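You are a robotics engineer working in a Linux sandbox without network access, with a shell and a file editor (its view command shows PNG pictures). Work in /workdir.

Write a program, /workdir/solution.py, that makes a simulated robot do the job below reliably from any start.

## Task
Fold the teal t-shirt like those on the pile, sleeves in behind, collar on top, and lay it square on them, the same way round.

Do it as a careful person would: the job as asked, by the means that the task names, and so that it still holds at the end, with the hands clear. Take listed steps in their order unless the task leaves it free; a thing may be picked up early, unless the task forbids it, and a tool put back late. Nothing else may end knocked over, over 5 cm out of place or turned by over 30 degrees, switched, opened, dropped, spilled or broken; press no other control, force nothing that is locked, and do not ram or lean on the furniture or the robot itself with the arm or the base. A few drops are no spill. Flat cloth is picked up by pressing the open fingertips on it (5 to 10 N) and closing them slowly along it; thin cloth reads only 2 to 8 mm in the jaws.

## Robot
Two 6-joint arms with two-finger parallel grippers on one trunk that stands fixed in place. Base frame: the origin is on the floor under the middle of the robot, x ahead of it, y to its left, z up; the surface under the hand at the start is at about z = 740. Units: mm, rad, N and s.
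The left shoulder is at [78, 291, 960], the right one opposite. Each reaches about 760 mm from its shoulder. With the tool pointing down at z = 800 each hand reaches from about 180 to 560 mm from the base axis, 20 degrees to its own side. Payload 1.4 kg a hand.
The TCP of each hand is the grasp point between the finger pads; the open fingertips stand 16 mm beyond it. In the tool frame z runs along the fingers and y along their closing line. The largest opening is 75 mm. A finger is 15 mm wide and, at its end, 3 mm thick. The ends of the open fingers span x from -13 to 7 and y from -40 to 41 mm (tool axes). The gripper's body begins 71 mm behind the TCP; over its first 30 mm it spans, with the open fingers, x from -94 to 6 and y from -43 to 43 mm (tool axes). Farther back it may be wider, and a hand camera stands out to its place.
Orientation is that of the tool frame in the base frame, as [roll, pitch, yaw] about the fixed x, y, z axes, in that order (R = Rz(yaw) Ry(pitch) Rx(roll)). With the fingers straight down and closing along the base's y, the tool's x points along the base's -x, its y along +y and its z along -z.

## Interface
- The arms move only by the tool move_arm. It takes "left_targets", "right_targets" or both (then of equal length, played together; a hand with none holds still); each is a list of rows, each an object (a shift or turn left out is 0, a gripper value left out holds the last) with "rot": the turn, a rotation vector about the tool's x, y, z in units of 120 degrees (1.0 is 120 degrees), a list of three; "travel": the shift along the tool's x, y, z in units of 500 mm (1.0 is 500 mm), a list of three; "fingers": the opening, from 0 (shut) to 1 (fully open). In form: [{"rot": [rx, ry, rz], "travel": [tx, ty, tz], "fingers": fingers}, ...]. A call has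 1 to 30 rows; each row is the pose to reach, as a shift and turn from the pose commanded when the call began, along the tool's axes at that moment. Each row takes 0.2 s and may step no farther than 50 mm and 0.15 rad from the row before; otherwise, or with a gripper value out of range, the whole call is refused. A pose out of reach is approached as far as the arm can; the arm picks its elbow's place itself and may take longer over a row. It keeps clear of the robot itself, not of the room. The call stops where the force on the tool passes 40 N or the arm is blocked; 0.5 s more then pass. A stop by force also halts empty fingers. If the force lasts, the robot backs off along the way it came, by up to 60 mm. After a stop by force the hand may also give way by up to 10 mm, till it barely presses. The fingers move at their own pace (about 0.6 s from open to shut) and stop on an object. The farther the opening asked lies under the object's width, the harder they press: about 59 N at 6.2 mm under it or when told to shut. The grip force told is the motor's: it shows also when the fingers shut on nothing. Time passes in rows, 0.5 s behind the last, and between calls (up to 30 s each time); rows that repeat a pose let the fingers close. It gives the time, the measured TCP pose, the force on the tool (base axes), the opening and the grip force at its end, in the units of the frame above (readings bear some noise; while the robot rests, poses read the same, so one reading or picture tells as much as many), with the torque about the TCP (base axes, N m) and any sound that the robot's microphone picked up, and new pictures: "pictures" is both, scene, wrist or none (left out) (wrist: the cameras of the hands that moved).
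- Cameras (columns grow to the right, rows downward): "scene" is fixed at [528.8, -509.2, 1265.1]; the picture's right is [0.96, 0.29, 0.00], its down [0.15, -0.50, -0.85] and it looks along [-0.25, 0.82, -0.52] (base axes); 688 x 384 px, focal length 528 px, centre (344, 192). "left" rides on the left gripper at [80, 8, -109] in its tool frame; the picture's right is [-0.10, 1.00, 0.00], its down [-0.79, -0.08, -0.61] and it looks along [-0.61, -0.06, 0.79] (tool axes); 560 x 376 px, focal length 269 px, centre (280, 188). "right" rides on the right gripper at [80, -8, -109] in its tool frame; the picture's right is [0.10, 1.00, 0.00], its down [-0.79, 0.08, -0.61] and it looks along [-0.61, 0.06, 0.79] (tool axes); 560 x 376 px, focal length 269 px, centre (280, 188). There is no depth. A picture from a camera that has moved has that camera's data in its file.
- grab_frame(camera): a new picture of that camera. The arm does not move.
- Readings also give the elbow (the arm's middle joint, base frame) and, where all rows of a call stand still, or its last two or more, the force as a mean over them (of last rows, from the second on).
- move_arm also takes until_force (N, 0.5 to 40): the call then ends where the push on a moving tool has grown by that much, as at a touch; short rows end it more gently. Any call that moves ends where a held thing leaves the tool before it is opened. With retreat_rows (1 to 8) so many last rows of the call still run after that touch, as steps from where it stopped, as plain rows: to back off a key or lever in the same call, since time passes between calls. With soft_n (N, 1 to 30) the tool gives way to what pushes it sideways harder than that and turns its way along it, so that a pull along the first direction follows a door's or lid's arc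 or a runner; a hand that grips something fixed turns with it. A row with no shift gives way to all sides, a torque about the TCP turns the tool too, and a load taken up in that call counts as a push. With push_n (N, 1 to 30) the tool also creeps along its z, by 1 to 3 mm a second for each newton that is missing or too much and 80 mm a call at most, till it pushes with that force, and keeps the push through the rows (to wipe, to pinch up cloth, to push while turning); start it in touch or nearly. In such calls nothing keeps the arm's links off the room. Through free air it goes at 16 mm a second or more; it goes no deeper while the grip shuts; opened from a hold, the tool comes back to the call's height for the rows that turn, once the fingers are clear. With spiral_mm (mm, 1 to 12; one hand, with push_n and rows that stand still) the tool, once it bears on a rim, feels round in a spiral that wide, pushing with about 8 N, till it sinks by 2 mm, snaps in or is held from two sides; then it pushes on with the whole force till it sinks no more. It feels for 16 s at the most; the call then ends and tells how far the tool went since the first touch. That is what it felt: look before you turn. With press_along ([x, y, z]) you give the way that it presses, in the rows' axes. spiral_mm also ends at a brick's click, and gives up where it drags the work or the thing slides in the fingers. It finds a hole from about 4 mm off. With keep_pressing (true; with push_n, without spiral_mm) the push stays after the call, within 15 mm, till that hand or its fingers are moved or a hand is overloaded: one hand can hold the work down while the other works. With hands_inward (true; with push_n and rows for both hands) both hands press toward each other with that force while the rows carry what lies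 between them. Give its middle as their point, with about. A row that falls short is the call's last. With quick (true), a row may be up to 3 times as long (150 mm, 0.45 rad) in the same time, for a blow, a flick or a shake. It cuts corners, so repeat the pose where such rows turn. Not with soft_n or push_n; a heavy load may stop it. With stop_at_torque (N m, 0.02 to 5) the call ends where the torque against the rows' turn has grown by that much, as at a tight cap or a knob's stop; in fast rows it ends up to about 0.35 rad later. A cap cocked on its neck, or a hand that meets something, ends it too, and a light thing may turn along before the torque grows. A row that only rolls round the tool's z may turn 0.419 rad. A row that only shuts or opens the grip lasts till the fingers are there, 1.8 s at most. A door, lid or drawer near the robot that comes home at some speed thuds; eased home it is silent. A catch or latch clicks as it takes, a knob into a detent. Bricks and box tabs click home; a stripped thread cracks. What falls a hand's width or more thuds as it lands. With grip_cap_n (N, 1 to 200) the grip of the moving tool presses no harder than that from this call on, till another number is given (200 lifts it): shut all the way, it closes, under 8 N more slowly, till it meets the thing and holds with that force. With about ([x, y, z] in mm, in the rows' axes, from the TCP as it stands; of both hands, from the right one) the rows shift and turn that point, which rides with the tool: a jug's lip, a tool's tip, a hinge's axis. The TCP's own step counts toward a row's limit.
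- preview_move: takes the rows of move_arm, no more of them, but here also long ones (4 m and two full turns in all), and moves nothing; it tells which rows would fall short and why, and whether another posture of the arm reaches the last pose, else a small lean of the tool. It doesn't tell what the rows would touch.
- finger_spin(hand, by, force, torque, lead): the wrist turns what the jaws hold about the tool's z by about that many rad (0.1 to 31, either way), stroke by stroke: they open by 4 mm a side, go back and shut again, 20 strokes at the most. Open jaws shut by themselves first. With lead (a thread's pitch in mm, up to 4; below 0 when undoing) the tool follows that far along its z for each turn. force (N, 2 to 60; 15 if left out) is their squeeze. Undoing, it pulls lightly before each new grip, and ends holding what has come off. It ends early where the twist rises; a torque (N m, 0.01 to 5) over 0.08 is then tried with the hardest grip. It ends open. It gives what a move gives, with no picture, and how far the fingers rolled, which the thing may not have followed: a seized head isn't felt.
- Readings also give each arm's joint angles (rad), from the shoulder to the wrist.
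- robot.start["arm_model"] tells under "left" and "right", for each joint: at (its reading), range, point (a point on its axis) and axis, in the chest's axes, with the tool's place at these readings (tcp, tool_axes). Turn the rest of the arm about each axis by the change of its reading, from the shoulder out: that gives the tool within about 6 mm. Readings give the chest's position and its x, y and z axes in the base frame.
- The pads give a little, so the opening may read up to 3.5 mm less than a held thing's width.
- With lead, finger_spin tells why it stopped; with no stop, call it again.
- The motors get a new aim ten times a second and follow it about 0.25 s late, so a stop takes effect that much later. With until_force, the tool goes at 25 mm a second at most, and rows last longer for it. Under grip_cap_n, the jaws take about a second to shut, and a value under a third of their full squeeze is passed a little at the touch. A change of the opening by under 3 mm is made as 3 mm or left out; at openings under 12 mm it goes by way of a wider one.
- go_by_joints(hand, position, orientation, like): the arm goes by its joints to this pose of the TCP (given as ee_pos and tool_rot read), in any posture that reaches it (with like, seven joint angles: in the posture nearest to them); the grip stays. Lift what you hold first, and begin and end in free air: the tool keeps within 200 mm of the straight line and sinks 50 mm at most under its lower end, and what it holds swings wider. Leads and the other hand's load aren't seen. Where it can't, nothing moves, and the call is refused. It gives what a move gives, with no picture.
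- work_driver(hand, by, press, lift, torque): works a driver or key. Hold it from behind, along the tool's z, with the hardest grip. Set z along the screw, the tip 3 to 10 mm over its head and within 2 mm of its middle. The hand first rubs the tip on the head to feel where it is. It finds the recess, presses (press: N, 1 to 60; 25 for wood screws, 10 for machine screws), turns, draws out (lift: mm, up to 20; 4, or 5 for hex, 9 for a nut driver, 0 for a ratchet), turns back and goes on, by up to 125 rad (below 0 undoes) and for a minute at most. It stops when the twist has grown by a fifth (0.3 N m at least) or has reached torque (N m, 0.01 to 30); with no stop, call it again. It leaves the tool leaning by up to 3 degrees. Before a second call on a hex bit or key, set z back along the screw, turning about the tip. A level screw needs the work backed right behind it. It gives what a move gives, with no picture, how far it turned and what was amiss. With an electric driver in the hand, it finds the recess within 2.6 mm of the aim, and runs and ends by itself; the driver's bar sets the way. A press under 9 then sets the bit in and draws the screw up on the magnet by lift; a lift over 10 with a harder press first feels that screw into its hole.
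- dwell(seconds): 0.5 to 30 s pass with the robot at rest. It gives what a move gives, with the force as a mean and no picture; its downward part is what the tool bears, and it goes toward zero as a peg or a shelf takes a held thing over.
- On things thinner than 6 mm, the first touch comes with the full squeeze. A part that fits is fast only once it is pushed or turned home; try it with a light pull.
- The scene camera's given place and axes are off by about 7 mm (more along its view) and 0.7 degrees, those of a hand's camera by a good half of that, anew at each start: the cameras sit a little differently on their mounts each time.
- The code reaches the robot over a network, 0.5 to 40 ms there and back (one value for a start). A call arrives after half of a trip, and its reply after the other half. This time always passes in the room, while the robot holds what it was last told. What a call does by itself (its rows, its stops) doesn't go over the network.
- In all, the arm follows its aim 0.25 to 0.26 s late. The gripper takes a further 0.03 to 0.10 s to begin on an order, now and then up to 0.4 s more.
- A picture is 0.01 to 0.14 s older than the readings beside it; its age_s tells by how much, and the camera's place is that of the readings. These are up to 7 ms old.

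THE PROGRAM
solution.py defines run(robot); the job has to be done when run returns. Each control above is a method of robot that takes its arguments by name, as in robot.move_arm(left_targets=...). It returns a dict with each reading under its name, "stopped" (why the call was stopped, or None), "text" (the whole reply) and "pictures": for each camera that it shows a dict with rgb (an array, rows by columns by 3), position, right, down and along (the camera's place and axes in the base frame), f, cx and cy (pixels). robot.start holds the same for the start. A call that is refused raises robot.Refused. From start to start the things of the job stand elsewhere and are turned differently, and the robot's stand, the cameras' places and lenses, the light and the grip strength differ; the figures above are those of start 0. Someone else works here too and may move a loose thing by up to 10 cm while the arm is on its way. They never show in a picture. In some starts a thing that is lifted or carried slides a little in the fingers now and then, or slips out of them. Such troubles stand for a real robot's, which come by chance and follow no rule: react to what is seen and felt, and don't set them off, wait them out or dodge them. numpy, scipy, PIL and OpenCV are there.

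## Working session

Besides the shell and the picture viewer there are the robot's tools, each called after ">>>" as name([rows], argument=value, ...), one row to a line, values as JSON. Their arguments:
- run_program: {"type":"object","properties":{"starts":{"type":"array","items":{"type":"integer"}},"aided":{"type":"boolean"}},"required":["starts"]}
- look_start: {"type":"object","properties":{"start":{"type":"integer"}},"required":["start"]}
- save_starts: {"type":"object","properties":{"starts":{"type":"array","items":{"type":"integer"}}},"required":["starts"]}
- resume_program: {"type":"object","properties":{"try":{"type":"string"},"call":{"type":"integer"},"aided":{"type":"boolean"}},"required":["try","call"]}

Start 0 reads:
clock: 0.0
left_ee_pos: [289.1, 166.8, 988.7]
left_tool_rot: [-3.135, -0.002, -3.142]
left_wrist_force: [0.7, 0.2, -0.1]
left_moment: [0.0, 0.0, -0.02]
left_finger_gap: 75.0
left_grip_force: 0.1
left_joint angles: [0.45, 0.119, 0.0, 1.665, 1.356, 1.564, 0.45]
left_elbow: [105.8, 277.8, 1221.9]
right_ee_pos: [310.9, -118.8, 983.6]
right_tool_rot: [3.133, 0.0, -3.14]
right_wrist_force: [-0.7, -0.1, 0.1]
right_moment: [0.0, 0.04, 0.01]
right_finger_gap: 75.0
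right_grip_force: 0.0
right_joint angles: [0.548, 0.281, 0.0, 1.489, 1.367, 1.564, 0.546]
right_elbow: [140.2, -251.1, 1213.9]
chest position: [-0.1, 0.0, 960.0]
chest axes: [[1.0, 0.0, 0.0], [0.0, 1.0, 0.0], [0.0, 0.0, 1.0]]
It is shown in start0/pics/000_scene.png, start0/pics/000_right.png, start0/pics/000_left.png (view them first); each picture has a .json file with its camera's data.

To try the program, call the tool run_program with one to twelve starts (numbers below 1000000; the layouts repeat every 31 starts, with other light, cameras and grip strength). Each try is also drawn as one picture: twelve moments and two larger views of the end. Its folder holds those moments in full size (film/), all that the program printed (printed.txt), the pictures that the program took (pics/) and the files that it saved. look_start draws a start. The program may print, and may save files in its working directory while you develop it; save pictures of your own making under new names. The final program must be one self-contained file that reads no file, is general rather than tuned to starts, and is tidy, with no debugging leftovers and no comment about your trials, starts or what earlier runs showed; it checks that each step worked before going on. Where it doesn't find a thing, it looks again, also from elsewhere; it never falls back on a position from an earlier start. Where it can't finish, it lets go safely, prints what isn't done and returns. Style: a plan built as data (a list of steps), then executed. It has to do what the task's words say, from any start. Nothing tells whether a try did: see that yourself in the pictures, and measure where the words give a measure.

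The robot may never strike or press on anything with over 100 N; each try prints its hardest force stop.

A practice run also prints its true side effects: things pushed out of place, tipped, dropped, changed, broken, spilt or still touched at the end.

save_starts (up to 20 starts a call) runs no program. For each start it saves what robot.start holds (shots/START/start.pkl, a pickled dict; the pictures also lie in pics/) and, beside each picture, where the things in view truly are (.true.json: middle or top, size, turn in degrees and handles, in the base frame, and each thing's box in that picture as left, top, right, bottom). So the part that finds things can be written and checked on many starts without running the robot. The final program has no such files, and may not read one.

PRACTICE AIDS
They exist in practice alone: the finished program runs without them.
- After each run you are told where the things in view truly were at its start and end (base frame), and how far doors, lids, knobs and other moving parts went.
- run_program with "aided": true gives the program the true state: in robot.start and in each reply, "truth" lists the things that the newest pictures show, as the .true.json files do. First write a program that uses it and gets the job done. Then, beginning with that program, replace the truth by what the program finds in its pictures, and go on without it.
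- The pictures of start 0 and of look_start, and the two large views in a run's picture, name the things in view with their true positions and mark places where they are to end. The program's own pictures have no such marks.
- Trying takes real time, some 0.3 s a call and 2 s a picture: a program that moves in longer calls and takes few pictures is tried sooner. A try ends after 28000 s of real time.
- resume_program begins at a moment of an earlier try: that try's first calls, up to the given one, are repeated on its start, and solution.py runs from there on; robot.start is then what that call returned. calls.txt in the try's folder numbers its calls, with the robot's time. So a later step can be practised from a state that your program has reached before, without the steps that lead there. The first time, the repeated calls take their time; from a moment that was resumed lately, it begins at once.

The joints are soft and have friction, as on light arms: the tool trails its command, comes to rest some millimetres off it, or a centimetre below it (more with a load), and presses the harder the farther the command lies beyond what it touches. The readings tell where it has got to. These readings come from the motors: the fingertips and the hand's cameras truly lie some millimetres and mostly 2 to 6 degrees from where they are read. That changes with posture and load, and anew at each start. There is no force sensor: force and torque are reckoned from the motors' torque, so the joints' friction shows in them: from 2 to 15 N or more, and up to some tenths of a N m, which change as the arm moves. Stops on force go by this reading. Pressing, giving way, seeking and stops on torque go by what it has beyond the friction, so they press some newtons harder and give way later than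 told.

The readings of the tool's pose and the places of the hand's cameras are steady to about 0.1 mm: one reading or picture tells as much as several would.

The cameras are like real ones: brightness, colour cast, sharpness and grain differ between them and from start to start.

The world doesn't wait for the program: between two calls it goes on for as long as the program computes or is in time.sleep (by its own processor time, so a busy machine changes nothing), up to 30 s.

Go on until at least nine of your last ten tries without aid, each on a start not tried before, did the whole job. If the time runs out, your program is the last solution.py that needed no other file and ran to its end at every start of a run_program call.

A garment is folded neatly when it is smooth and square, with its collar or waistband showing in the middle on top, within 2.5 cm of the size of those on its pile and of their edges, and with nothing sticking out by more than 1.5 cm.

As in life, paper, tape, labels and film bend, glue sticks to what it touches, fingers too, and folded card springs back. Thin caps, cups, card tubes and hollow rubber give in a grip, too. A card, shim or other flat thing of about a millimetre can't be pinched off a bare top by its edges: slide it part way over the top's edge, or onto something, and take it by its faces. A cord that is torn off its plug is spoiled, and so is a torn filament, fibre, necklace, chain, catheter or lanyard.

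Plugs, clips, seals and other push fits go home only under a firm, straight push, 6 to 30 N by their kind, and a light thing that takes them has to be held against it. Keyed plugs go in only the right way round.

```bash
cd /workdir; ls -laR . | head -50; cat start0/pics/*.json; nproc; free -g
```

```text
.:
total 16
drwxr-xr-x  4 agent agent 4096 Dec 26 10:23 .
drwxr-xr-x 22 root  root  4096 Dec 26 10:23 ..
drwxr-xr-x  2 agent agent 4096 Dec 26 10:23 pics
drwxr-xr-x  3 agent agent 4096 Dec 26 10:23 start0

./pics:
total 8
drwxr-xr-x 2 agent agent 4096 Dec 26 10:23 .
drwxr-xr-x 4 agent agent 4096 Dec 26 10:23 ..

./start0:
total 12
drwxr-xr-x 3 agent agent 4096 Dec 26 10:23 .
drwxr-xr-x 4 agent agent 4096 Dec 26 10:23 ..
drwxr-xr-x 2 agent agent 4096 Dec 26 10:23 pics

./start0/pics:
total 940
drwxr-xr-x 2 agent agent   4096 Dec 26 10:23 .
drwxr-xr-x 3 agent agent   4096 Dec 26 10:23 ..
-rw-r--r-- 1 agent agent    197 Jan  1  1970 000_left.json
-rw-r--r-- 1 agent agent 280922 Jan  1  1970 000_left.png
-rw-r--r-- 1 agent agent    196 Jan  1  1970 000_right.json
-rw-r--r-- 1 agent agent 296982 Jan  1  1970 000_right.png
-rw-r--r-- 1 agent agent    195 Jan  1  1970 000_scene.json
-rw-r--r-- 1 agent agent 360313 Jan  1  1970 000_scene.png
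{"position": [208.3, 175.5, 1098.6], "right": [0.0963, 0.9953, -0.006], "down": [0.7876, -0.0724, 0.6119], "along": [0.6086, -0.0636, -0.7908], "f": 268.7, "cx": 280.0, "cy": 188.0, "age_s": 0.129}{"position": [230.5, -128.1, 1092.5], "right": [-0.1003, 0.995, 0.0087], "down": [0.7863, 0.0739, 0.6134], "along": [0.6096, 0.0685, -0.7898], "f": 268.7, "cx": 280.0, "cy": 188.0, "age_s": 0.117}{"position": [528.8, -509.2, 1265.1], "right": [0.9566, 0.2916, 0.0], "down": [0.152, -0.4988, -0.8533], "along": [-0.2488, 0.8162, -0.5214], "f": 527.5, "cx": 344.0, "cy": 192.0, "age_s": 0.117}2
               total        used        free      shared  buff/cache   available
Mem:               3           0           3           0           0           3
Swap:              0           0           0
```

View /workdir/start0/pics/000_scene.png

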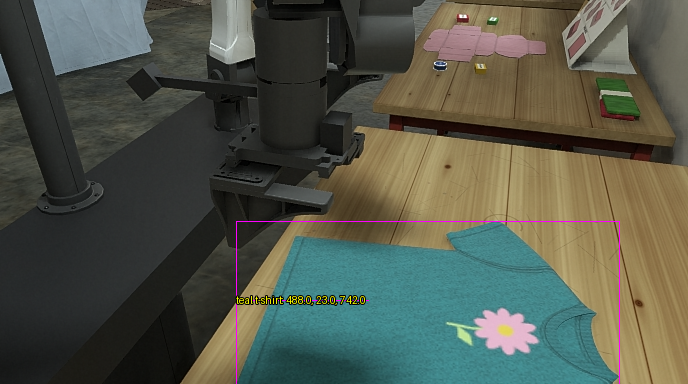

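View /workdir/start0/pics/000_right.png

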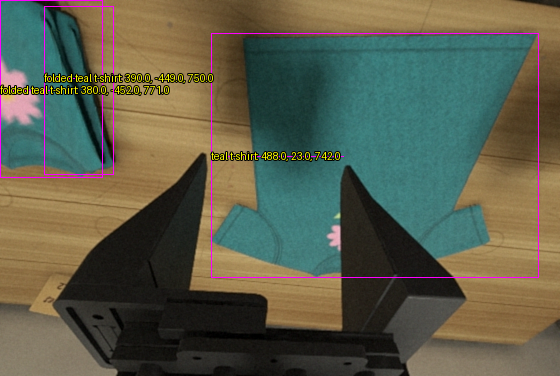

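View /workdir/start0/pics/000_left.png

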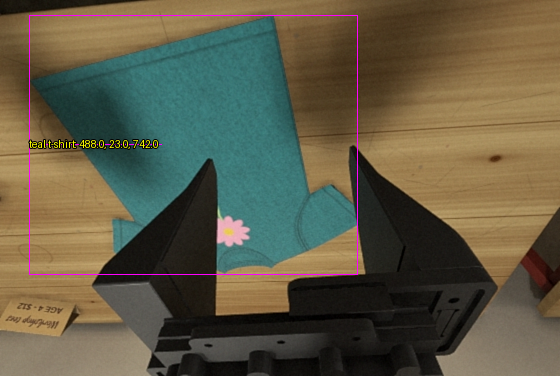

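>>> save_starts(starts=[0,1,2,3,4,5,6,7,8,9,10,11,12,13,14,15])

```text
shots/0: start.pkl, pics/000_scene.true.json, pics/000_right.true.json, pics/000_left.true.json
shots/1: start.pkl, pics/000_scene.true.json, pics/000_right.true.json, pics/000_left.true.json
shots/2: start.pkl, pics/000_scene.true.json, pics/000_right.true.json, pics/000_left.true.json
shots/3: start.pkl, pics/000_scene.true.json, pics/000_right.true.json, pics/000_left.true.json
shots/4: start.pkl, pics/000_scene.true.json, pics/000_right.true.json, pics/000_left.true.json
shots/5: start.pkl, pics/000_scene.true.json, pics/000_right.true.json, pics/000_left.true.json
shots/6: start.pkl, pics/000_scene.true.json, pics/000_right.true.json, pics/000_left.true.json
shots/7: start.pkl, pics/000_scene.true.json, pics/000_right.true.json, pics/000_left.true.json
shots/8: start.pkl, pics/000_scene.true.json, pics/000_right.true.json, pics/000_left.true.json
shots/9: start.pkl, pics/000_scene.true.json, pics/000_right.true.json, pics/000_left.true.json
shots/10: start.pkl, pics/000_scene.true.json, pics/000_right.true.json, pics/000_left.true.json
shots/11: start.pkl, pics/000_scene.true.json, pics/000_right.true.json, pics/000_left.true.json
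shots/12: start.pkl, pics/000_scene.true.json, pics/000_right.true.json, pics/000_left.true.json
shots/13: start.pkl, pics/000_scene.true.json, pics/000_right.true.json, pics/000_left.true.json
shots/14: start.pkl, pics/000_scene.true.json, pics/000_right.true.json, pics/000_left.true.json
shots/15: start.pkl, pics/000_scene.true.json, pics/000_right.true.json, pics/000_left.true.json
```

>>> look_start(start=1)

```text
clock: 0.0
left_ee_pos: [265.1, 60.8, 1002.2]
left_tool_rot: [-3.131, 0.0, 3.138]
left_wrist_force: [0.4, 0.5, 0.1]
left_moment: [-0.02, 0.01, 0.01]
left_finger_gap: 75.0
left_grip_force: 0.1
left_joint angles: [0.761, 0.281, 0.0, 1.417, 1.436, 1.562, 0.757]
left_elbow: [127.0, 236.1, 1214.2]
right_ee_pos: [341.5, -197.2, 952.8]
right_tool_rot: [3.135, 0.0, 3.14]
right_wrist_force: [-0.3, -0.6, 0.2]
right_moment: [-0.01, 0.01, 0.0]
right_finger_gap: 75.0
right_grip_force: 0.1
right_joint angles: [0.302, 0.267, 0.0, 1.63, 1.243, 1.564, 0.304]
right_elbow: [145.1, -272.9, 1214.9]
chest position: [-0.0, 0.1, 960.0]
chest axes: [[1.0, 0.0, 0.0], [0.0, 1.0, 0.0], [0.0, 0.0, 1.0]]
pictures: runs/002_start1/pics/000_scene.png, runs/002_start1/pics/000_right.png, runs/002_start1/pics/000_left.png
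```

>>> save_starts(starts=[16,17,18,19,20,21,22,23,24,25,26,27,28,29,30])

```text
shots/16: start.pkl, pics/000_scene.true.json, pics/000_right.true.json, pics/000_left.true.json
shots/17: start.pkl, pics/000_scene.true.json, pics/000_right.true.json, pics/000_left.true.json
shots/18: start.pkl, pics/000_scene.true.json, pics/000_right.true.json, pics/000_left.true.json
shots/19: start.pkl, pics/000_scene.true.json, pics/000_right.true.json, pics/000_left.true.json
shots/20: start.pkl, pics/000_scene.true.json, pics/000_right.true.json, pics/000_left.true.json
shots/21: start.pkl, pics/000_scene.true.json, pics/000_right.true.json, pics/000_left.true.json
shots/22: start.pkl, pics/000_scene.true.json, pics/000_right.true.json, pics/000_left.true.json
shots/23: start.pkl, pics/000_scene.true.json, pics/000_right.true.json, pics/000_left.true.json
shots/24: start.pkl, pics/000_scene.true.json, pics/000_right.true.json, pics/000_left.true.json
shots/25: start.pkl, pics/000_scene.true.json, pics/000_right.true.json, pics/000_left.true.json
shots/26: start.pkl, pics/000_scene.true.json, pics/000_right.true.json, pics/000_left.true.json
shots/27: start.pkl, pics/000_scene.true.json, pics/000_right.true.json, pics/000_left.true.json
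shots/28: start.pkl, pics/000_scene.true.json, pics/000_right.true.json, pics/000_left.true.json
shots/29: start.pkl, pics/000_scene.true.json, pics/000_right.true.json, pics/000_left.true.json
shots/30: start.pkl, pics/000_scene.true.json, pics/000_right.true.json, pics/000_left.true.json
```

```bash
cd /workdir; cat shots/0/pics/*.true.json; echo; python3 -c "
import pickle,pprint
d=pickle.load(open('shots/0/start.pkl','rb'))
for k,v in d.items():
    if k=='pictures':
        for c,p in v.items(): print(c,{a:(b if a!='rgb' else b.shape) for a,b in p.items()})
    else: print(k); pprint.pprint(v,width=200)
"; python3 --version; pip list 2>/dev/null
```

```text
{"time_s": 0.0, "things": [{"name": "teal t-shirt", "centre": [488.0, 23.0, 742.0], "corners": [[236.0, 156.0, 742.0], [282.0, -174.0, 742.0], [637.0, -211.0, 743.0], [567.0, 289.0, 743.0]], "top_z": 749.0, "own_corners": [[236.0, 156.0, 742.0], [282.0, -174.0, 742.0], [637.0, -211.0, 743.0], [567.0, 289.0, 743.0]], "lies_open": 1.0, "neck": [689.0, 51.0, 742.0], "box": [29, 15, 357, 274]}, {"name": "folded teal t-shirt", "centre": [380.0, -452.0, 771.0], "size": [189.0, 229.0, 21.0], "yaw": -90.0, "tilt": 0, "foot_top_z": [761.0, 782.0]}, {"name": "folded teal t-shirt", "centre": [390.0, -449.0, 750.0], "size": [189.0, 229.0, 21.0], "yaw": -92.0, "tilt": 0, "foot_top_z": [738.0, 762.0]}]}{"time_s": 0.0, "things": [{"name": "teal t-shirt", "centre": [488.0, 23.0, 742.0], "corners": [[236.0, 156.0, 742.0], [282.0, -174.0, 742.0], [637.0, -211.0, 743.0], [567.0, 289.0, 743.0]], "top_z": 749.0, "own_corners": [[236.0, 156.0, 742.0], [282.0, -174.0, 742.0], [637.0, -211.0, 743.0], [567.0, 289.0, 743.0]], "lies_open": 1.0, "neck": [689.0, 51.0, 742.0], "box": [211, 33, 538, 277]}, {"name": "folded teal t-shirt", "centre":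 [380.0, -452.0, 771.0], "size": [189.0, 229.0, 21.0], "yaw": -90.0, "tilt": 0, "foot_top_z": [761.0, 782.0], "box": [0, 0, 102, 177]}, {"name": "folded teal t-shirt", "centre": [390.0, -449.0, 750.0], "size": [189.0, 229.0, 21.0], "yaw": -92.0, "tilt": 0, "foot_top_z": [738.0, 762.0], "box": [44, 6, 113, 174]}]}{"time_s": 0.0, "things": [{"name": "teal t-shirt", "centre": [488.0, 23.0, 742.0], "corners": [[236.0, 156.0, 742.0], [282.0, -174.0, 742.0], [637.0, -211.0, 743.0], [567.0, 289.0, 743.0]], "top_z": 749.0, "own_corners": [[236.0, 156.0, 742.0], [282.0, -174.0, 742.0], [637.0, -211.0, 743.0], [567.0, 289.0, 743.0]], "lies_open": 1.0, "neck": [689.0, 51.0, 742.0], "box": [236, 221, 619, 384]}, {"name": "folded teal t-shirt", "centre": [380.0, -452.0, 771.0], "size": [189.0, 229.0, 21.0], "yaw": -90.0, "tilt": 0, "foot_top_z": [761.0, 782.0]}, {"name": "folded teal t-shirt", "centre": [390.0, -449.0, 750.0], "size": [189.0, 229.0, 21.0], "yaw": -92.0, "tilt": 0, "foot_top_z": [738.0, 762.0]}]}
stopped
None
text
('clock: 0.0\n'
 'left_ee_pos: [289.1, 166.8, 988.7]\n'
 'left_tool_rot: [-3.135, -0.002, -3.142]\n'
 'left_wrist_force: [0.7, 0.2, -0.1]\n'
 'left_moment: [0.0, 0.0, -0.02]\n'
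 'left_finger_gap: 75.0\n'
 'left_grip_force: 0.1\n'
 'left_joint angles: [0.45, 0.119, 0.0, 1.665, 1.356, 1.564, 0.45]\n'
 'left_elbow: [105.8, 277.8, 1221.9]\n'
 'right_ee_pos: [310.9, -118.8, 983.6]\n'
 'right_tool_rot: [3.133, 0.0, -3.14]\n'
 'right_wrist_force: [-0.7, -0.1, 0.1]\n'
 'right_moment: [0.0, 0.04, 0.01]\n'
 'right_finger_gap: 75.0\n'
 'right_grip_force: 0.0\n'
 'right_joint angles: [0.548, 0.281, 0.0, 1.489, 1.367, 1.564, 0.546]\n'
 'right_elbow: [140.2, -251.1, 1213.9]\n'
 'chest position: [-0.1, 0.0, 960.0]\n'
 'chest axes: [[1.0, 0.0, 0.0], [0.0, 1.0, 0.0], [0.0, 0.0, 1.0]]')
clock
0.0
left_ee_pos
[289.1, 166.8, 988.7]
left_tool_rot
[-3.135, -0.002, -3.142]
left_wrist_force
[0.7, 0.2, -0.1]
left_moment
[0.0, 0.0, -0.02]
left_finger_gap
75.0
left_grip_force
0.1
left_joint angles
[0.45, 0.119, 0.0, 1.665, 1.356, 1.564, 0.45]
left_elbow
[105.8, 277.8, 1221.9]
right_ee_pos
[310.9, -118.8, 983.6]
right_tool_rot
[3.133, 0.0, -3.14]
right_wrist_force
[-0.7, -0.1, 0.1]
right_moment
[0.0, 0.04, 0.01]
right_finger_gap
75.0
right_grip_force
0.0
right_joint angles
[0.548, 0.281, 0.0, 1.489, 1.367, 1.564, 0.546]
right_elbow
[140.2, -251.1, 1213.9]
chest position
[-0.1, 0.0, 960.0]
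chest axes
[[1.0, 0.0, 0.0], [0.0, 1.0, 0.0], [0.0, 0.0, 1.0]]
scene {'position': array([ 528.8, -509.2, 1265.1]), 'right': array([0.9566, 0.2916, 0.    ]), 'down': array([ 0.152 , -0.4988, -0.8533]), 'along': array([-0.2488,  0.8162, -0.5214]), 'f': 527.5, 'cx': 344.0, 'cy': 192.0, 'age_s': 0.117, 'rgb': (384, 688, 3)}
right {'position': array([ 230.5, -128.1, 1092.5]), 'right': array([-0.1003,  0.995 ,  0.0087]), 'down': array([0.7863, 0.0739, 0.6134]), 'along': array([ 0.6096,  0.0685, -0.7898]), 'f': 268.7, 'cx': 280.0, 'cy': 188.0, 'age_s': 0.117, 'rgb': (376, 560, 3)}
left {'position': array([ 208.3,  175.5, 1098.6]), 'right': array([ 0.0963,  0.9953, -0.006 ]), 'down': array([ 0.7876, -0.0724,  0.6119]), 'along': array([ 0.6086, -0.0636, -0.7908]), 'f': 268.7, 'cx': 280.0, 'cy': 188.0, 'age_s': 0.129, 'rgb': (376, 560, 3)}
arm_model
{'left': {'at': [0.45012, 0.11816, 0.0, 1.66592, 1.35577, 1.56399, 0.45099],
          'axis': [[0.0, 0.0, -1.0], [0.4351, 0.9004, 0.0], [0.0, 0.0, 0.0], [0.4351, 0.9004, 0.0], [0.4351, 0.9004, 0.0], [0.9004, -0.4351, 0.0019], [0.0013, 0.0069, 1.0]],
          'point': [[60.0, 300.0, -40.9], [78.0, 291.3, 0.0], [78.0, 291.3, 0.0], [106.0, 277.7, 262.2], [333.0, 168.0, 269.0], [368.7, 150.8, 195.1], [333.1, 167.8, 159.7]],
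          'range': [[-2.58309, 3.01942], [-1.53589, 2.05949], [0.0, 0.0], [0.03491, 3.05433], [-1.53589, 1.53589], [0.03491, 3.10669], [-2.05949, 2.05949]],
          'slides': [False, False, False, False, False, False, False],
          'tcp': [289.0, 166.8, 28.7],
          'tool_axes': [[-1.0, -0.0008, 0.0013], [-0.0008, 1.0, -0.0069], [-0.0013, -0.0069, -1.0]]},
 'right': {'at': [0.54803, 0.28117, 0.0, 1.48894, 1.36694, 1.56399, 0.54542],
           'axis': [[0.0, 0.0, 1.0], [-0.521, 0.8536, 0.0], [0.0, 0.0, 0.0], [-0.521, 0.8536, 0.0], [-0.521, 0.8536, 0.0], [-0.8535, -0.521, -0.0045], [0.0003, 0.0081, -1.0]],
           'point': [[60.0, -300.0, -40.9], [77.1, -289.6, 0.0], [77.1, -289.6, 0.0], [139.6, -251.4, 253.6], [354.7, -120.1, 263.9], [388.7, -99.4, 190.1], [355.0, -119.6, 154.6]],
           'range': [[-2.58309, 3.01942], [-1.53589, 2.05949], [0.0, 0.0], [0.03491, 3.05433], [-1.53589, 1.53589], [0.03491, 3.10669], [-2.05949, 2.05949]],
           'slides': [False, False, False, False, False, False, False],
           'tcp': [311.1, -118.7, 23.6],
           'tool_axes': [[-1.0, -0.0026, -0.0003], [-0.0026, 1.0, 0.0081], [0.0003, 0.0081, -1.0]]}}
Python 3.13.15
```

```bash
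cd /workdir; cat > ov.py <<'E'
import json,pickle,numpy as np,glob
from PIL import Image
for s in range(31):
    d=pickle.load(open(f'shots/{s}/start.pkl','rb'))
    t=json.load(open(f'shots/{s}/pics/000_scene.true.json'))['things']
    print(s,'L',d['left_ee_pos'],'R',d['right_ee_pos'],'cam',d['pictures']['scene']['position'],d['pictures']['scene']['along'],d['pictures']['scene']['f'],d['pictures']['left']['f'])
    for x in t:
        if 'corners' in x:
            c=np.array(x['own_corners']);n=np.array(x['neck']);h=(c[0]+c[1])/2
            v=n-h
            print('   ',x['name'],x['centre'],'hemw %.0f span %.0f len %.0f ang %.1f'%(np.linalg.norm(c[0]-c[1]),np.linalg.norm(c[2]-c[3]),np.linalg.norm(v),np.degrees(np.arctan2(v[1],v[0]))),'hem',h[:2],'neck',n[:2],x['top_z'])
        else: print('   ',x['name'],x['centre'],x.get('size'),x.get('yaw'),x.get('foot_top_z'))
for k in range(4):
    rows=[]
    for s in range(k*8,min(31,k*8+8)):
        d=pickle.load(open(f'shots/{s}/start.pkl','rb'))['pictures']
        rows.append(np.hstack([np.array(Image.fromarray(d[c]['rgb']).resize(w)) for c,w in (('scene',(394,220)),('left',(328,220)),('right',(328,220)))]))
    Image.fromarray(np.vstack(rows)).save(f'pics/ov{k}.png')
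E
python3 ov.py
```

```text
0 L [289.1, 166.8, 988.7] R [310.9, -118.8, 983.6] cam [ 528.8 -509.2 1265.1] [-0.2488  0.8162 -0.5214] 527.5 268.7
    teal t-shirt [488.0, 23.0, 742.0] hemw 333 span 505 len 434 ang 7.9 hem [259.  -9.] neck [689.  51.] 749.0
    folded teal t-shirt [380.0, -452.0, 771.0] [189.0, 229.0, 21.0] -90.0 [761.0, 782.0]
    folded teal t-shirt [390.0, -449.0, 750.0] [189.0, 229.0, 21.0] -92.0 [738.0, 762.0]
1 L [265.1, 60.8, 1002.2] R [341.5, -197.2, 952.8] cam [ 820.2 -113.8 1405.7] [-0.665   0.1295 -0.7355] 527.5 268.7
    teal t-shirt [507.0, -10.0, 742.0] hemw 334 span 505 len 435 ang -3.4 hem [276.    3.5] neck [710. -22.] 748.0
    folded teal t-shirt [409.0, -442.0, 771.0] [189.0, 229.0, 21.0] -101.0 [761.0, 782.0]
    folded teal t-shirt [418.0, -444.0, 750.0] [189.0, 229.0, 21.0] -104.0 [738.0, 762.0]
2 L [312.9, 112.1, 953.5] R [255.8, -97.6, 1012.0] cam [ 177.6 -522.4 1316.2] [ 0.2054  0.7959 -0.5696] 527.5 268.7
    teal t-shirt [482.0, -57.0, 742.0] hemw 333 span 504 len 435 ang -6.5 hem [252.  -30.5] neck [684. -80.] 748.0
    folded teal t-shirt [432.0, -429.0, 771.0] [189.0, 229.0, 21.0] -117.0 [761.0, 782.0]
3 L [330.6, 216.8, 979.8] R [272.0, -33.0, 988.4] cam [ 420.2 -462.8 1268.9] [-0.1743  0.8295 -0.5306] 527.5 268.7
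    teal t-shirt [463.0, 67.0, 742.0] hemw 333 span 505 len 435 ang 12.7 hem [237.   16.5] neck [661. 112.] 748.0
    folded teal t-shirt [461.0, -310.0, 771.0] [189.0, 229.0, 21.0] -69.0 [761.0, 782.0]
    folded teal t-shirt [469.0, -301.0, 750.0] [189.0, 229.0, 21.0] -72.0 [738.0, 762.0]
4 L [322.4, 80.1, 953.4] R [356.1, -169.3, 953.1] cam [ 619.2  425.7 1294.7] [-0.4443 -0.7017 -0.557 ] 527.5 268.7
    teal t-shirt [471.0, -104.0, 742.0] hemw 333 span 505 len 435 ang 7.8 hem [ 241.5 -136. ] neck [672. -77.] 748.0
    folded teal t-shirt [429.0, -439.0, 771.0] [189.0, 229.0, 21.0] -68.0 [761.0, 782.0]
    folded teal t-shirt [437.0, -431.0, 750.0] [189.0, 229.0, 21.0] -70.0 [738.0, 762.0]
5 L [284.2, 176.8, 1016.8] R [315.6, -112.2, 953.1] cam [ 211.3  595.8 1241.3] [ 0.227  -0.8591 -0.4587] 527.5 268.7
    teal t-shirt [524.0, 79.0, 742.0] hemw 334 span 505 len 434 ang 18.7 hem [304.5   5. ] neck [716. 144.] 748.0
    folded teal t-shirt [452.0, -422.0, 771.0] [189.0, 229.0, 21.0] -108.0 [761.0, 782.0]
    folded teal t-shirt [461.0, -420.0, 750.0] [189.0, 229.0, 21.0] -111.0 [738.0, 762.0]
6 L [315.8, 104.2, 953.5] R [296.0, -151.1, 1019.4] cam [ 120.1 -531.2 1281.7] [ 0.3696  0.7751 -0.5125] 527.5 268.7
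    teal t-shirt [518.0, -87.0, 742.0] hemw 332 span 505 len 435 ang -2.8 hem [287. -76.] neck [721. -97.] 750.0
    folded teal t-shirt [420.0, -410.0, 771.0] [189.0, 229.0, 21.0] -90.0 [761.0, 782.0]
    folded teal t-shirt [430.0, -407.0, 750.0] [189.0, 229.0, 21.0] -92.0 [738.0, 762.0]
7 L [268.7, 44.4, 953.5] R [292.1, -161.6, 1016.6] cam [ 733.9 -376.8 1349.6] [-0.5877  0.4252 -0.6884] 527.5 268.7
    teal t-shirt [474.0, -114.0, 742.0] hemw 333 span 505 len 434 ang 4.5 hem [ 243. -132.] neck [676. -98.] 748.0
8 L [362.1, 158.6, 953.3] R [319.6, -95.4, 953.2] cam [ 722.3  -66.6 1417.5] [-0.6459  0.1612 -0.7462] 527.5 268.7
    teal t-shirt [431.0, 91.0, 742.0] hemw 333 span 505 len 434 ang 8.8 hem [202.5  55.5] neck [631. 122.] 748.0
    folded teal t-shirt [394.0, -436.0, 771.0] [189.0, 229.0, 21.0] -62.0 [761.0, 782.0]
    folded teal t-shirt [400.0, -432.0, 750.0] [189.0, 229.0, 21.0] -64.0 [738.0, 762.0]
9 L [264.6, 64.7, 1003.5] R [351.3, -177.2, 952.9] cam [ 678.2 -405.1 1353.7] [-0.4914  0.5027 -0.7112] 527.5 268.7
    teal t-shirt [451.0, -116.0, 742.0] hemw 333 span 505 len 435 ang -0.3 hem [ 219.5 -114.5] neck [ 654. -117.] 749.0
    folded teal t-shirt [498.0, -509.0, 771.0] [189.0, 229.0, 21.0] -56.0 [761.0, 782.0]
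    folded teal t-shirt [503.0, -504.0, 750.0] [189.0, 229.0, 21.0] -59.0 [738.0, 762.0]
10 L [355.3, 278.5, 952.4] R [268.1, -54.0, 991.4] cam [ 598.8  427.4 1430.5] [-0.4071 -0.5281 -0.7452] 527.5 268.7
    teal t-shirt [456.0, 73.0, 742.0] hemw 332 span 505 len 434 ang 5.0 hem [225.5  52.5] neck [658.  90.] 748.0
    folded teal t-shirt [394.0, -312.0, 771.0] [189.0, 229.0, 21.0] -100.0 [761.0, 782.0]
    folded teal t-shirt [404.0, -315.0, 750.0] [189.0, 229.0, 21.0] -103.0 [738.0, 762.0]
11 L [300.1, 147.4, 1023.8] R [380.9, -186.2, 952.7] cam [-103.1 -398.2 1330.8] [ 0.5672  0.638  -0.5208] 527.5 268.7
    teal t-shirt [437.0, 27.0, 742.0] hemw 332 span 505 len 435 ang 3.0 hem [206.  15.] neck [640.  38.] 748.0
    folded teal t-shirt [281.0, -466.0, 771.0] [189.0, 229.0, 21.0] -107.0 [761.0, 782.0]
    folded teal t-shirt [291.0, -465.0, 750.0] [189.0, 229.0, 21.0] -109.0 [738.0, 762.0]
12 L [324.2, 226.7, 952.6] R [267.6, -67.4, 1013.8] cam [ 329.9 -447.4 1341.2] [-0.0362  0.8096 -0.5858] 527.5 268.7
    teal t-shirt [486.0, 127.0, 742.0] hemw 333 span 505 len 435 ang 1.1 hem [254.5 122.5] neck [689. 131.] 748.0
    folded teal t-shirt [447.0, -378.0, 771.0] [189.0, 229.0, 21.0] -70.0 [761.0, 782.0]
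    folded teal t-shirt [456.0, -369.0, 750.0] [189.0, 229.0, 21.0] -73.0 [738.0, 762.0]
13 L [342.6, 198.1, 953.1] R [320.2, -97.6, 953.3] cam [ 748.8 -118.5 1427.9] [-0.6038  0.2155 -0.7675] 522.0 268.7
    teal t-shirt [501.0, 47.0, 742.0] hemw 333 span 505 len 435 ang 19.8 hem [282.5 -31.5] neck [692. 116.] 748.0
    folded teal t-shirt [325.0, -325.0, 771.0] [189.0, 229.0, 21.0] -80.0 [761.0, 782.0]
    folded teal t-shirt [336.0, -313.0, 750.0] [189.0, 229.0, 21.0] -83.0 [738.0, 762.0]
14 L [345.4, 254.9, 976.5] R [268.6, -49.4, 952.6] cam [ 117.8  627.8 1272. ] [ 0.2773 -0.8304 -0.4833] 527.5 268.7
    teal t-shirt [464.0, 105.0, 742.0] hemw 333 span 504 len 434 ang -1.9 hem [233.  112.5] neck [667.  98.] 748.0
    folded teal t-shirt [373.0, -301.0, 771.0] [189.0, 229.0, 21.0] -83.0 [761.0, 782.0]
    folded teal t-shirt [385.0, -292.0, 750.0] [189.0, 229.0, 21.0] -86.0 [738.0, 762.0]
15 L [335.9, 209.7, 952.9] R [317.6, -97.2, 953.2] cam [ 659.9  290.  1432.2] [-0.5401 -0.3825 -0.7497] 527.5 268.7
    teal t-shirt [442.0, 18.0, 742.0] hemw 332 span 504 len 434 ang 17.5 hem [221.  -51.5] neck [635.  79.] 748.0
    folded teal t-shirt [451.0, -367.0, 771.0] [189.0, 229.0, 21.0] -106.0 [761.0, 782.0]
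    folded teal t-shirt [460.0, -366.0, 750.0] [189.0, 229.0, 21.0] -109.0 [738.0, 762.0]
16 L [320.7, 88.0, 953.6] R [354.0, -173.4, 953.1] cam [ 795.7 -201.6 1439.5] [-0.5855  0.2375 -0.7751] 516.8 268.7
    teal t-shirt [559.0, -33.0, 742.0] hemw 333 span 505 len 434 ang 25.8 hem [ 350.5 -134. ] neck [741.  55.] 748.0
    folded teal t-shirt [392.0, -545.0, 771.0] [189.0, 229.0, 21.0] -96.0 [761.0, 782.0]
    folded teal t-shirt [402.0, -548.0, 750.0] [189.0, 229.0, 21.0] -98.0 [738.0, 762.0]
17 L [268.5, 44.8, 953.5] R [295.8, -152.5, 1024.6] cam [ 716.4 -144.2 1410. ] [-0.6505  0.1338 -0.7476] 515.1 268.7
    teal t-shirt [417.0, -103.0, 742.0] hemw 333 span 505 len 435 ang 0.2 hem [ 185.5 -103.5] neck [ 620. -102.] 748.0
18 L [293.3, 160.2, 990.6] R [271.0, -38.7, 953.5] cam [ 522.  -478.2 1274.3] [-0.2384  0.8118 -0.5331] 527.5 268.7
    teal t-shirt [498.0, 44.0, 742.0] hemw 333 span 504 len 434 ang 13.3 hem [272.5  -9. ] neck [695.  91.] 748.0
    folded teal t-shirt [457.0, -308.0, 771.0] [189.0, 229.0, 21.0] -120.0 [761.0, 782.0]
    folded teal t-shirt [466.0, -305.0, 750.0] [189.0, 229.0, 21.0] -123.0 [738.0, 762.0]
19 L [264.1, 74.5, 978.6] R [317.1, -233.6, 1000.5] cam [ 754.1 -145.2 1460.3] [-0.5679  0.1225 -0.8139] 527.5 268.7
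    teal t-shirt [521.0, -55.0, 742.0] hemw 333 span 504 len 435 ang -3.6 hem [290. -41.] neck [724. -68.] 748.0
20 L [377.2, 216.0, 953.2] R [311.7, -116.6, 953.0] cam [ 167.1  600.1 1283.4] [ 0.2966 -0.8321 -0.4686] 527.5 268.7
    teal t-shirt [474.0, -13.0, 742.0] hemw 332 span 505 len 434 ang 9.1 hem [245.5 -50. ] neck [674.  19.] 750.0
    folded teal t-shirt [429.0, -432.0, 771.0] [189.0, 229.0, 21.0] -60.0 [761.0, 782.0]
    folded teal t-shirt [435.0, -427.0, 750.0] [189.0, 229.0, 21.0] -62.0 [738.0, 762.0]
21 L [261.8, 80.9, 1016.5] R [298.6, -146.3, 986.7] cam [ 486.1  403.1 1375.1] [-0.3316 -0.6208 -0.7104] 527.5 268.7
    teal t-shirt [413.0, 3.0, 742.0] hemw 333 span 504 len 435 ang -5.7 hem [182.5  26.5] neck [615. -17.] 749.0
    folded teal t-shirt [373.0, -413.0, 771.0] [189.0, 229.0, 21.0] -101.0 [761.0, 782.0]
    folded teal t-shirt [383.0, -415.0, 750.0] [189.0, 229.0, 21.0] -103.0 [738.0, 762.0]
22 L [316.2, 233.5, 1007.8] R [268.4, -42.8, 952.1] cam [ 729.4  216.9 1452.9] [-0.5704 -0.2301 -0.7885] 527.5 268.7
    teal t-shirt [494.0, 66.0, 742.0] hemw 333 span 504 len 435 ang -0.1 hem [262.5  66.5] neck [697.  66.] 749.0
23 L [295.4, 156.2, 1008.6] R [326.4, -73.8, 953.0] cam [ 452.5 -529.4 1264. ] [-0.2011  0.8138 -0.5452] 527.5 268.7
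    teal t-shirt [483.0, -1.0, 742.0] hemw 332 span 505 len 434 ang 13.5 hem [258.  -55.5] neck [680.  46.] 748.0
    folded teal t-shirt [379.0, -361.0, 771.0] [189.0, 229.0, 21.0] -113.0 [761.0, 782.0]
    folded teal t-shirt [388.0, -356.0, 750.0] [189.0, 229.0, 21.0] -116.0 [738.0, 762.0]
24 L [268.7, 43.5, 953.1] R [381.0, -287.9, 952.4] cam [ 180.1 -512.5 1454.2] [ 0.1494  0.6331 -0.7595] 527.5 268.7
    teal t-shirt [416.0, -79.0, 742.0] hemw 332 span 504 len 434 ang -2.0 hem [185. -71.] neck [619. -86.] 748.0
    folded teal t-shirt [439.0, -493.0, 771.0] [189.0, 229.0, 21.0] -86.0 [761.0, 782.0]
    folded teal t-shirt [450.0, -487.0, 750.0] [189.0, 229.0, 21.0] -89.0 [738.0, 762.0]
25 L [290.3, 163.7, 990.1] R [317.3, -101.7, 953.3] cam [ 547.7  534.6 1273.8] [-0.3367 -0.7536 -0.5646] 527.5 268.7
    teal t-shirt [445.0, 73.0, 742.0] hemw 333 span 504 len 435 ang 1.4 hem [213.5  67.5] neck [648.  78.] 749.0
    folded teal t-shirt [419.0, -483.0, 771.0] [189.0, 229.0, 21.0] -68.0 [761.0, 782.0]
    folded teal t-shirt [427.0, -475.0, 750.0] [189.0, 229.0, 21.0] -70.0 [738.0, 762.0]
26 L [346.3, 248.0, 976.4] R [267.8, -45.6, 953.3] cam [ 817.8 -111.8 1362. ] [-0.6602  0.225  -0.7166] 527.5 268.7
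    teal t-shirt [516.0, 80.0, 742.0] hemw 333 span 504 len 435 ang 17.7 hem [295.    9.5] neck [709. 142.] 748.0
    folded teal t-shirt [497.0, -367.0, 771.0] [189.0, 229.0, 21.0] -109.0 [761.0, 782.0]
    folded teal t-shirt [506.0, -365.0, 750.0] [189.0, 229.0, 21.0] -111.0 [738.0, 762.0]
27 L [304.2, 132.1, 952.4] R [289.0, -165.9, 1003.0] cam [ 743.8  716.5 1493.4] [-0.407  -0.703  -0.5832] 527.5 268.7
    teal t-shirt [489.0, 1.0, 742.0] hemw 333 span 505 len 435 ang 22.8 hem [275.5 -88.5] neck [676.  80.] 749.0
    folded teal t-shirt [419.0, -449.0, 771.0] [189.0, 229.0, 21.0] -94.0 [761.0, 782.0]
    folded teal t-shirt [429.0, -450.0, 750.0] [189.0, 229.0, 21.0] -97.0 [738.0, 762.0]
28 L [271.6, 34.3, 953.4] R [337.7, -204.5, 982.1] cam [ 393.9  394.6 1369. ] [-0.0575 -0.7473 -0.662 ] 527.5 268.7
    teal t-shirt [491.0, -72.0, 742.0] hemw 332 span 505 len 434 ang 13.5 hem [ 266.  -126.5] neck [688. -25.] 750.0
29 L [304.7, 139.3, 982.5] R [307.1, -130.8, 953.0] cam [ 720.5   20.1 1474.9] [-0.5779  0.0426 -0.815 ] 527.5 268.7
    teal t-shirt [471.0, 99.0, 742.0] hemw 333 span 505 len 434 ang -4.4 hem [240.5 116. ] neck [673.  83.] 748.0
    folded teal t-shirt [482.0, -442.0, 771.0] [189.0, 229.0, 21.0] -100.0 [761.0, 782.0]
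    folded teal t-shirt [491.0, -444.0, 750.0] [189.0, 229.0, 21.0] -103.0 [738.0, 762.0]
30 L [315.0, 108.5, 953.4] R [356.5, -170.4, 953.3] cam [ 797.3   80.6 1429.2] [-0.6251 -0.21   -0.7518] 527.5 268.7
    teal t-shirt [506.0, -120.0, 742.0] hemw 332 span 505 len 435 ang -2.8 hem [ 275. -109.] neck [ 709. -130.] 748.0
    folded teal t-shirt [379.0, -407.0, 771.0] [189.0, 229.0, 21.0] -102.0 [761.0, 782.0]
    folded teal t-shirt [389.0, -409.0, 750.0] [189.0, 229.0, 21.0] -105.0 [738.0, 762.0]
```

View /workdir/pics/ov0.png

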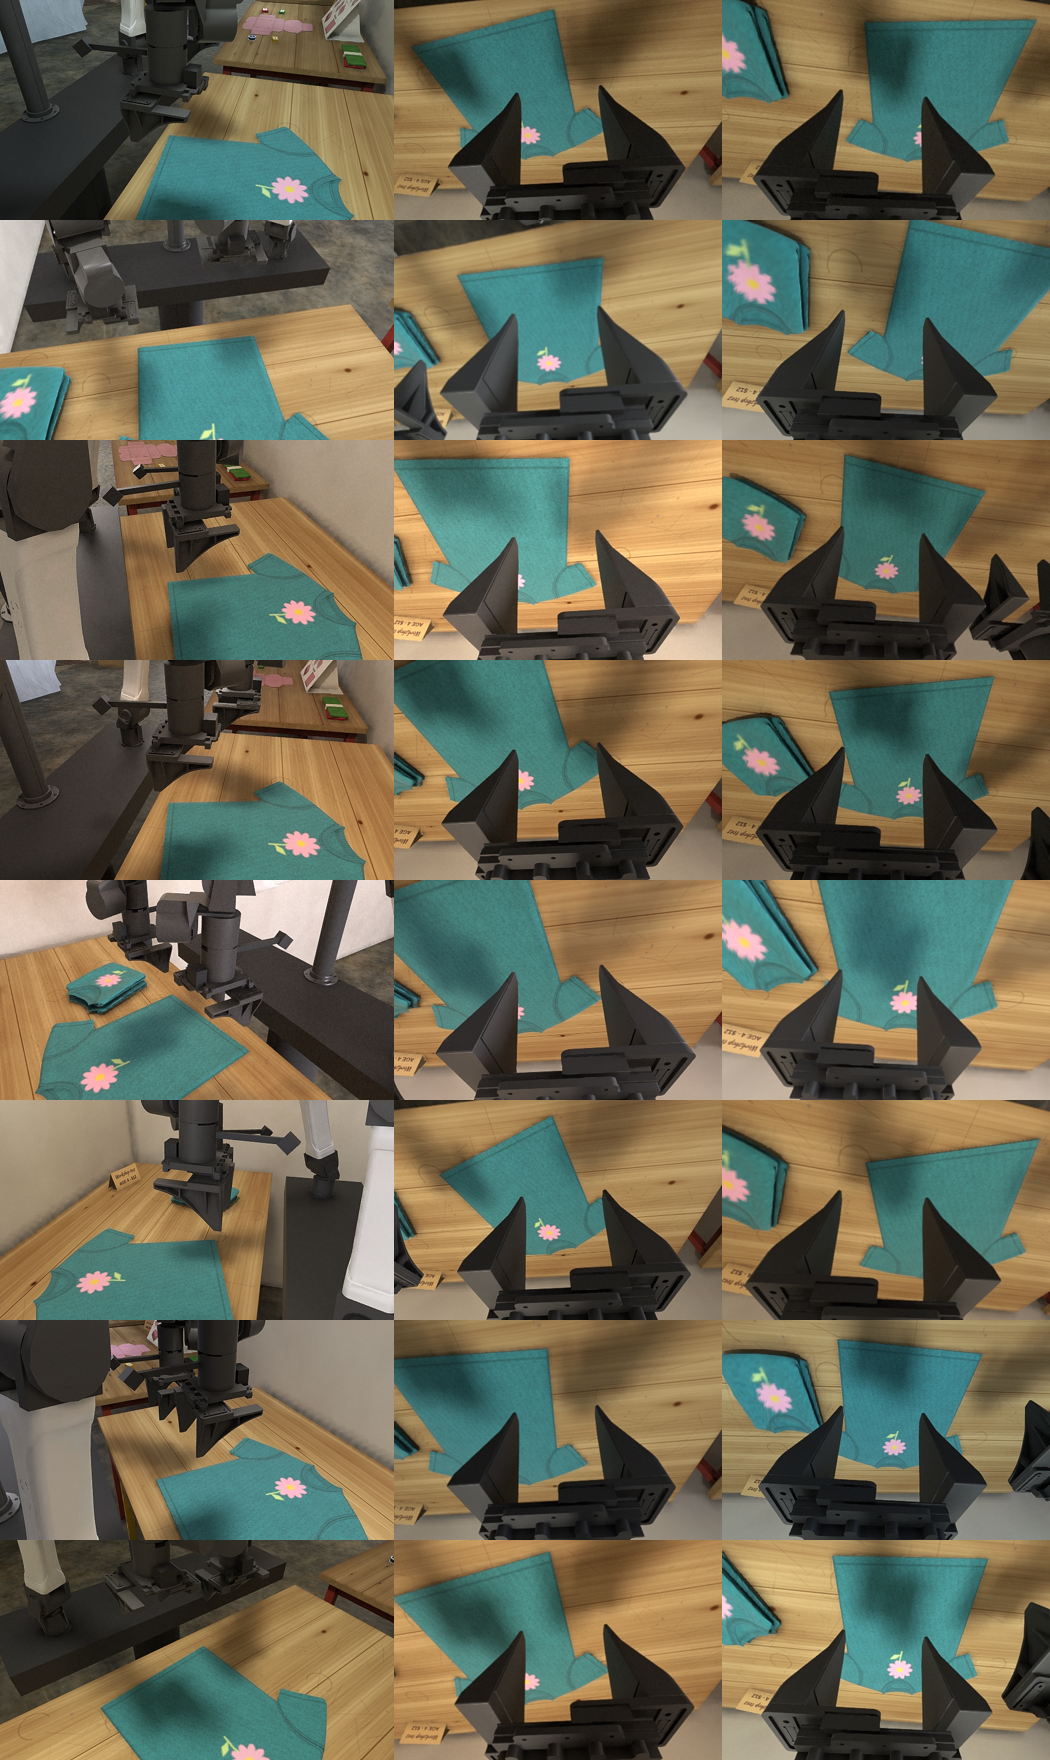

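View /workdir/pics/ov1.png

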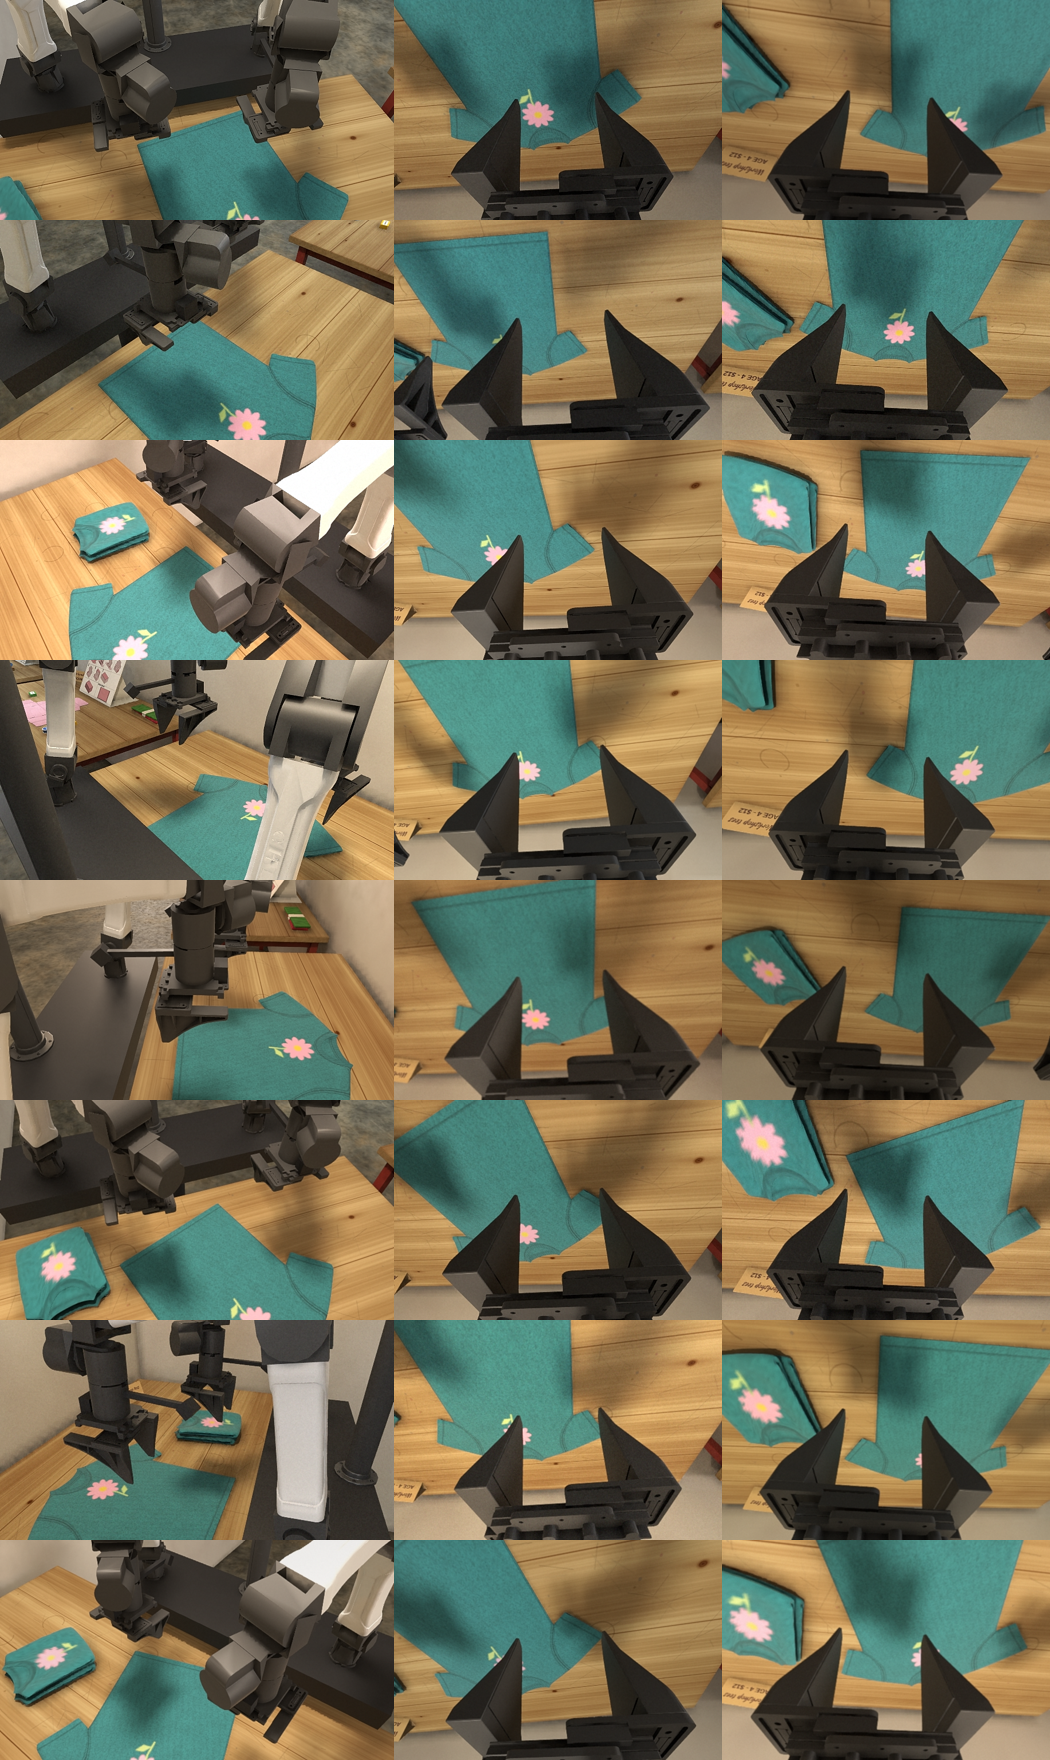

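```bash
cd /workdir; cat > kin.py <<'E'
import numpy as np,pickle
from scipy.spatial.transform import Rotation as Rot
from scipy.optimize import least_squares
d=pickle.load(open('/workdir/shots/0/start.pkl','rb'))
M=d['arm_model'];CH=np.array([0,0,960.])
def fk(h,q):
    m=M[h];R=np.eye(3);t=np.zeros(3)
    for i in range(7):
        if i==2: continue
        a=np.array(m['axis'][i]);a=a/np.linalg.norm(a);p=np.array(m['point'][i])
        Ri=Rot.from_rotvec(a*(q[i]-m['at'][i])).as_matrix()
        t=t+R@(p-Ri@p);R=R@Ri
    return R@np.array(m['tcp'])+t+CH,R@np.array(m['tool_axes']).T
def ik(h,p,R,q0=None):
    m=M[h];rg=np.array(m['range']);idx=[0,1,3,4,5,6]
    best=None
    for s in ([q0] if q0 is not None else [])+[m['at'],[0,.8,0,1.5,.5,1.57,0]]:
        def f(x):
            q=np.zeros(7);q[idx]=x;a,b=fk(h,q)
            return np.r_[a-p,200*Rot.from_matrix(b.T@R).as_rotvec()]
        r=least_squares(f,np.clip(np.array(s)[idx],rg[idx,0]+1e-3,rg[idx,1]-1e-3),bounds=(rg[idx,0],rg[idx,1]),max_nfev=60)
        q=np.zeros(7);q[idx]=r.x;e=np.linalg.norm(r.fun)
        if best is None or e<best[0]: best=(e,q)
        if e<.5: break
    return best
def ori(yaw,tilt=0):
    return Rot.from_euler('z',yaw,degrees=True).as_matrix()@Rot.from_euler('y',-tilt,degrees=True).as_matrix()@np.diag([-1.,1,-1])
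if __name__=='__main__':
    for h in M:
        for s in (1,2,3):
            e=pickle.load(open(f'/workdir/shots/{s}/start.pkl','rb'))
            print(fk(h,e[h+'_joint angles'])[0].round(1),e[h+'_ee_pos'])
    for z in (756,850,950,1050,1150,1250):
      for tilt in (-20,0,15,30,45,60,75,90):
        ok=[x for x in range(100,900,20) if ik('left',np.array([x,300,z]),ori(0,tilt))[0]<1]
        print(z,tilt,(ok[0]-60,ok[-1]-60) if ok else None)
E
time python3 kin.py
```

```text
[ 265.4   60.7 1001.8] [265.1, 60.8, 1002.2]
[312.7 112.  953.3] [312.9, 112.1, 953.5]
[331.  216.7 980.2] [330.6, 216.8, 979.8]
[ 341.6 -197.3  952.7] [341.5, -197.2, 952.8]
[ 255.9  -97.9 1011.9] [255.8, -97.6, 1012.0]
[271.8 -33.2 988.1] [272.0, -33.0, 988.4]
756 -20 (40, 400)
756 0 (60, 480)
756 15 (120, 540)
756 30 (200, 600)
756 45 (260, 660)
756 60 (320, 720)
756 75 (460, 740)
756 90 (580, 740)
850 -20 (40, 360)
850 0 (40, 460)
850 15 (40, 540)
850 30 (80, 600)
850 45 (140, 660)
850 60 (280, 720)
850 75 (340, 740)
850 90 (540, 760)
950 -20 (40, 260)
950 0 (40, 400)
950 15 (40, 500)
950 30 (40, 560)
950 45 (80, 640)
950 60 (160, 700)
950 75 (220, 740)
950 90 (340, 760)
1050 -20 None
1050 0 None
1050 15 (120, 400)
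1050 30 (80, 500)
1050 45 (60, 580)
1050 60 (40, 660)
1050 75 (160, 720)
1050 90 (220, 760)
1150 -20 None
1150 0 None
1150 15 None
1150 30 (220, 360)
1150 45 (120, 480)
1150 60 (60, 580)
1150 75 (40, 660)
1150 90 (120, 720)
1250 -20 None
1250 0 None
1250 15 None
1250 30 None
1250 45 None
1250 60 (140, 460)
1250 75 (40, 560)
1250 90 (40, 640)
real	0m59.763s
user	0m59.602s
sys	0m0.156s
```

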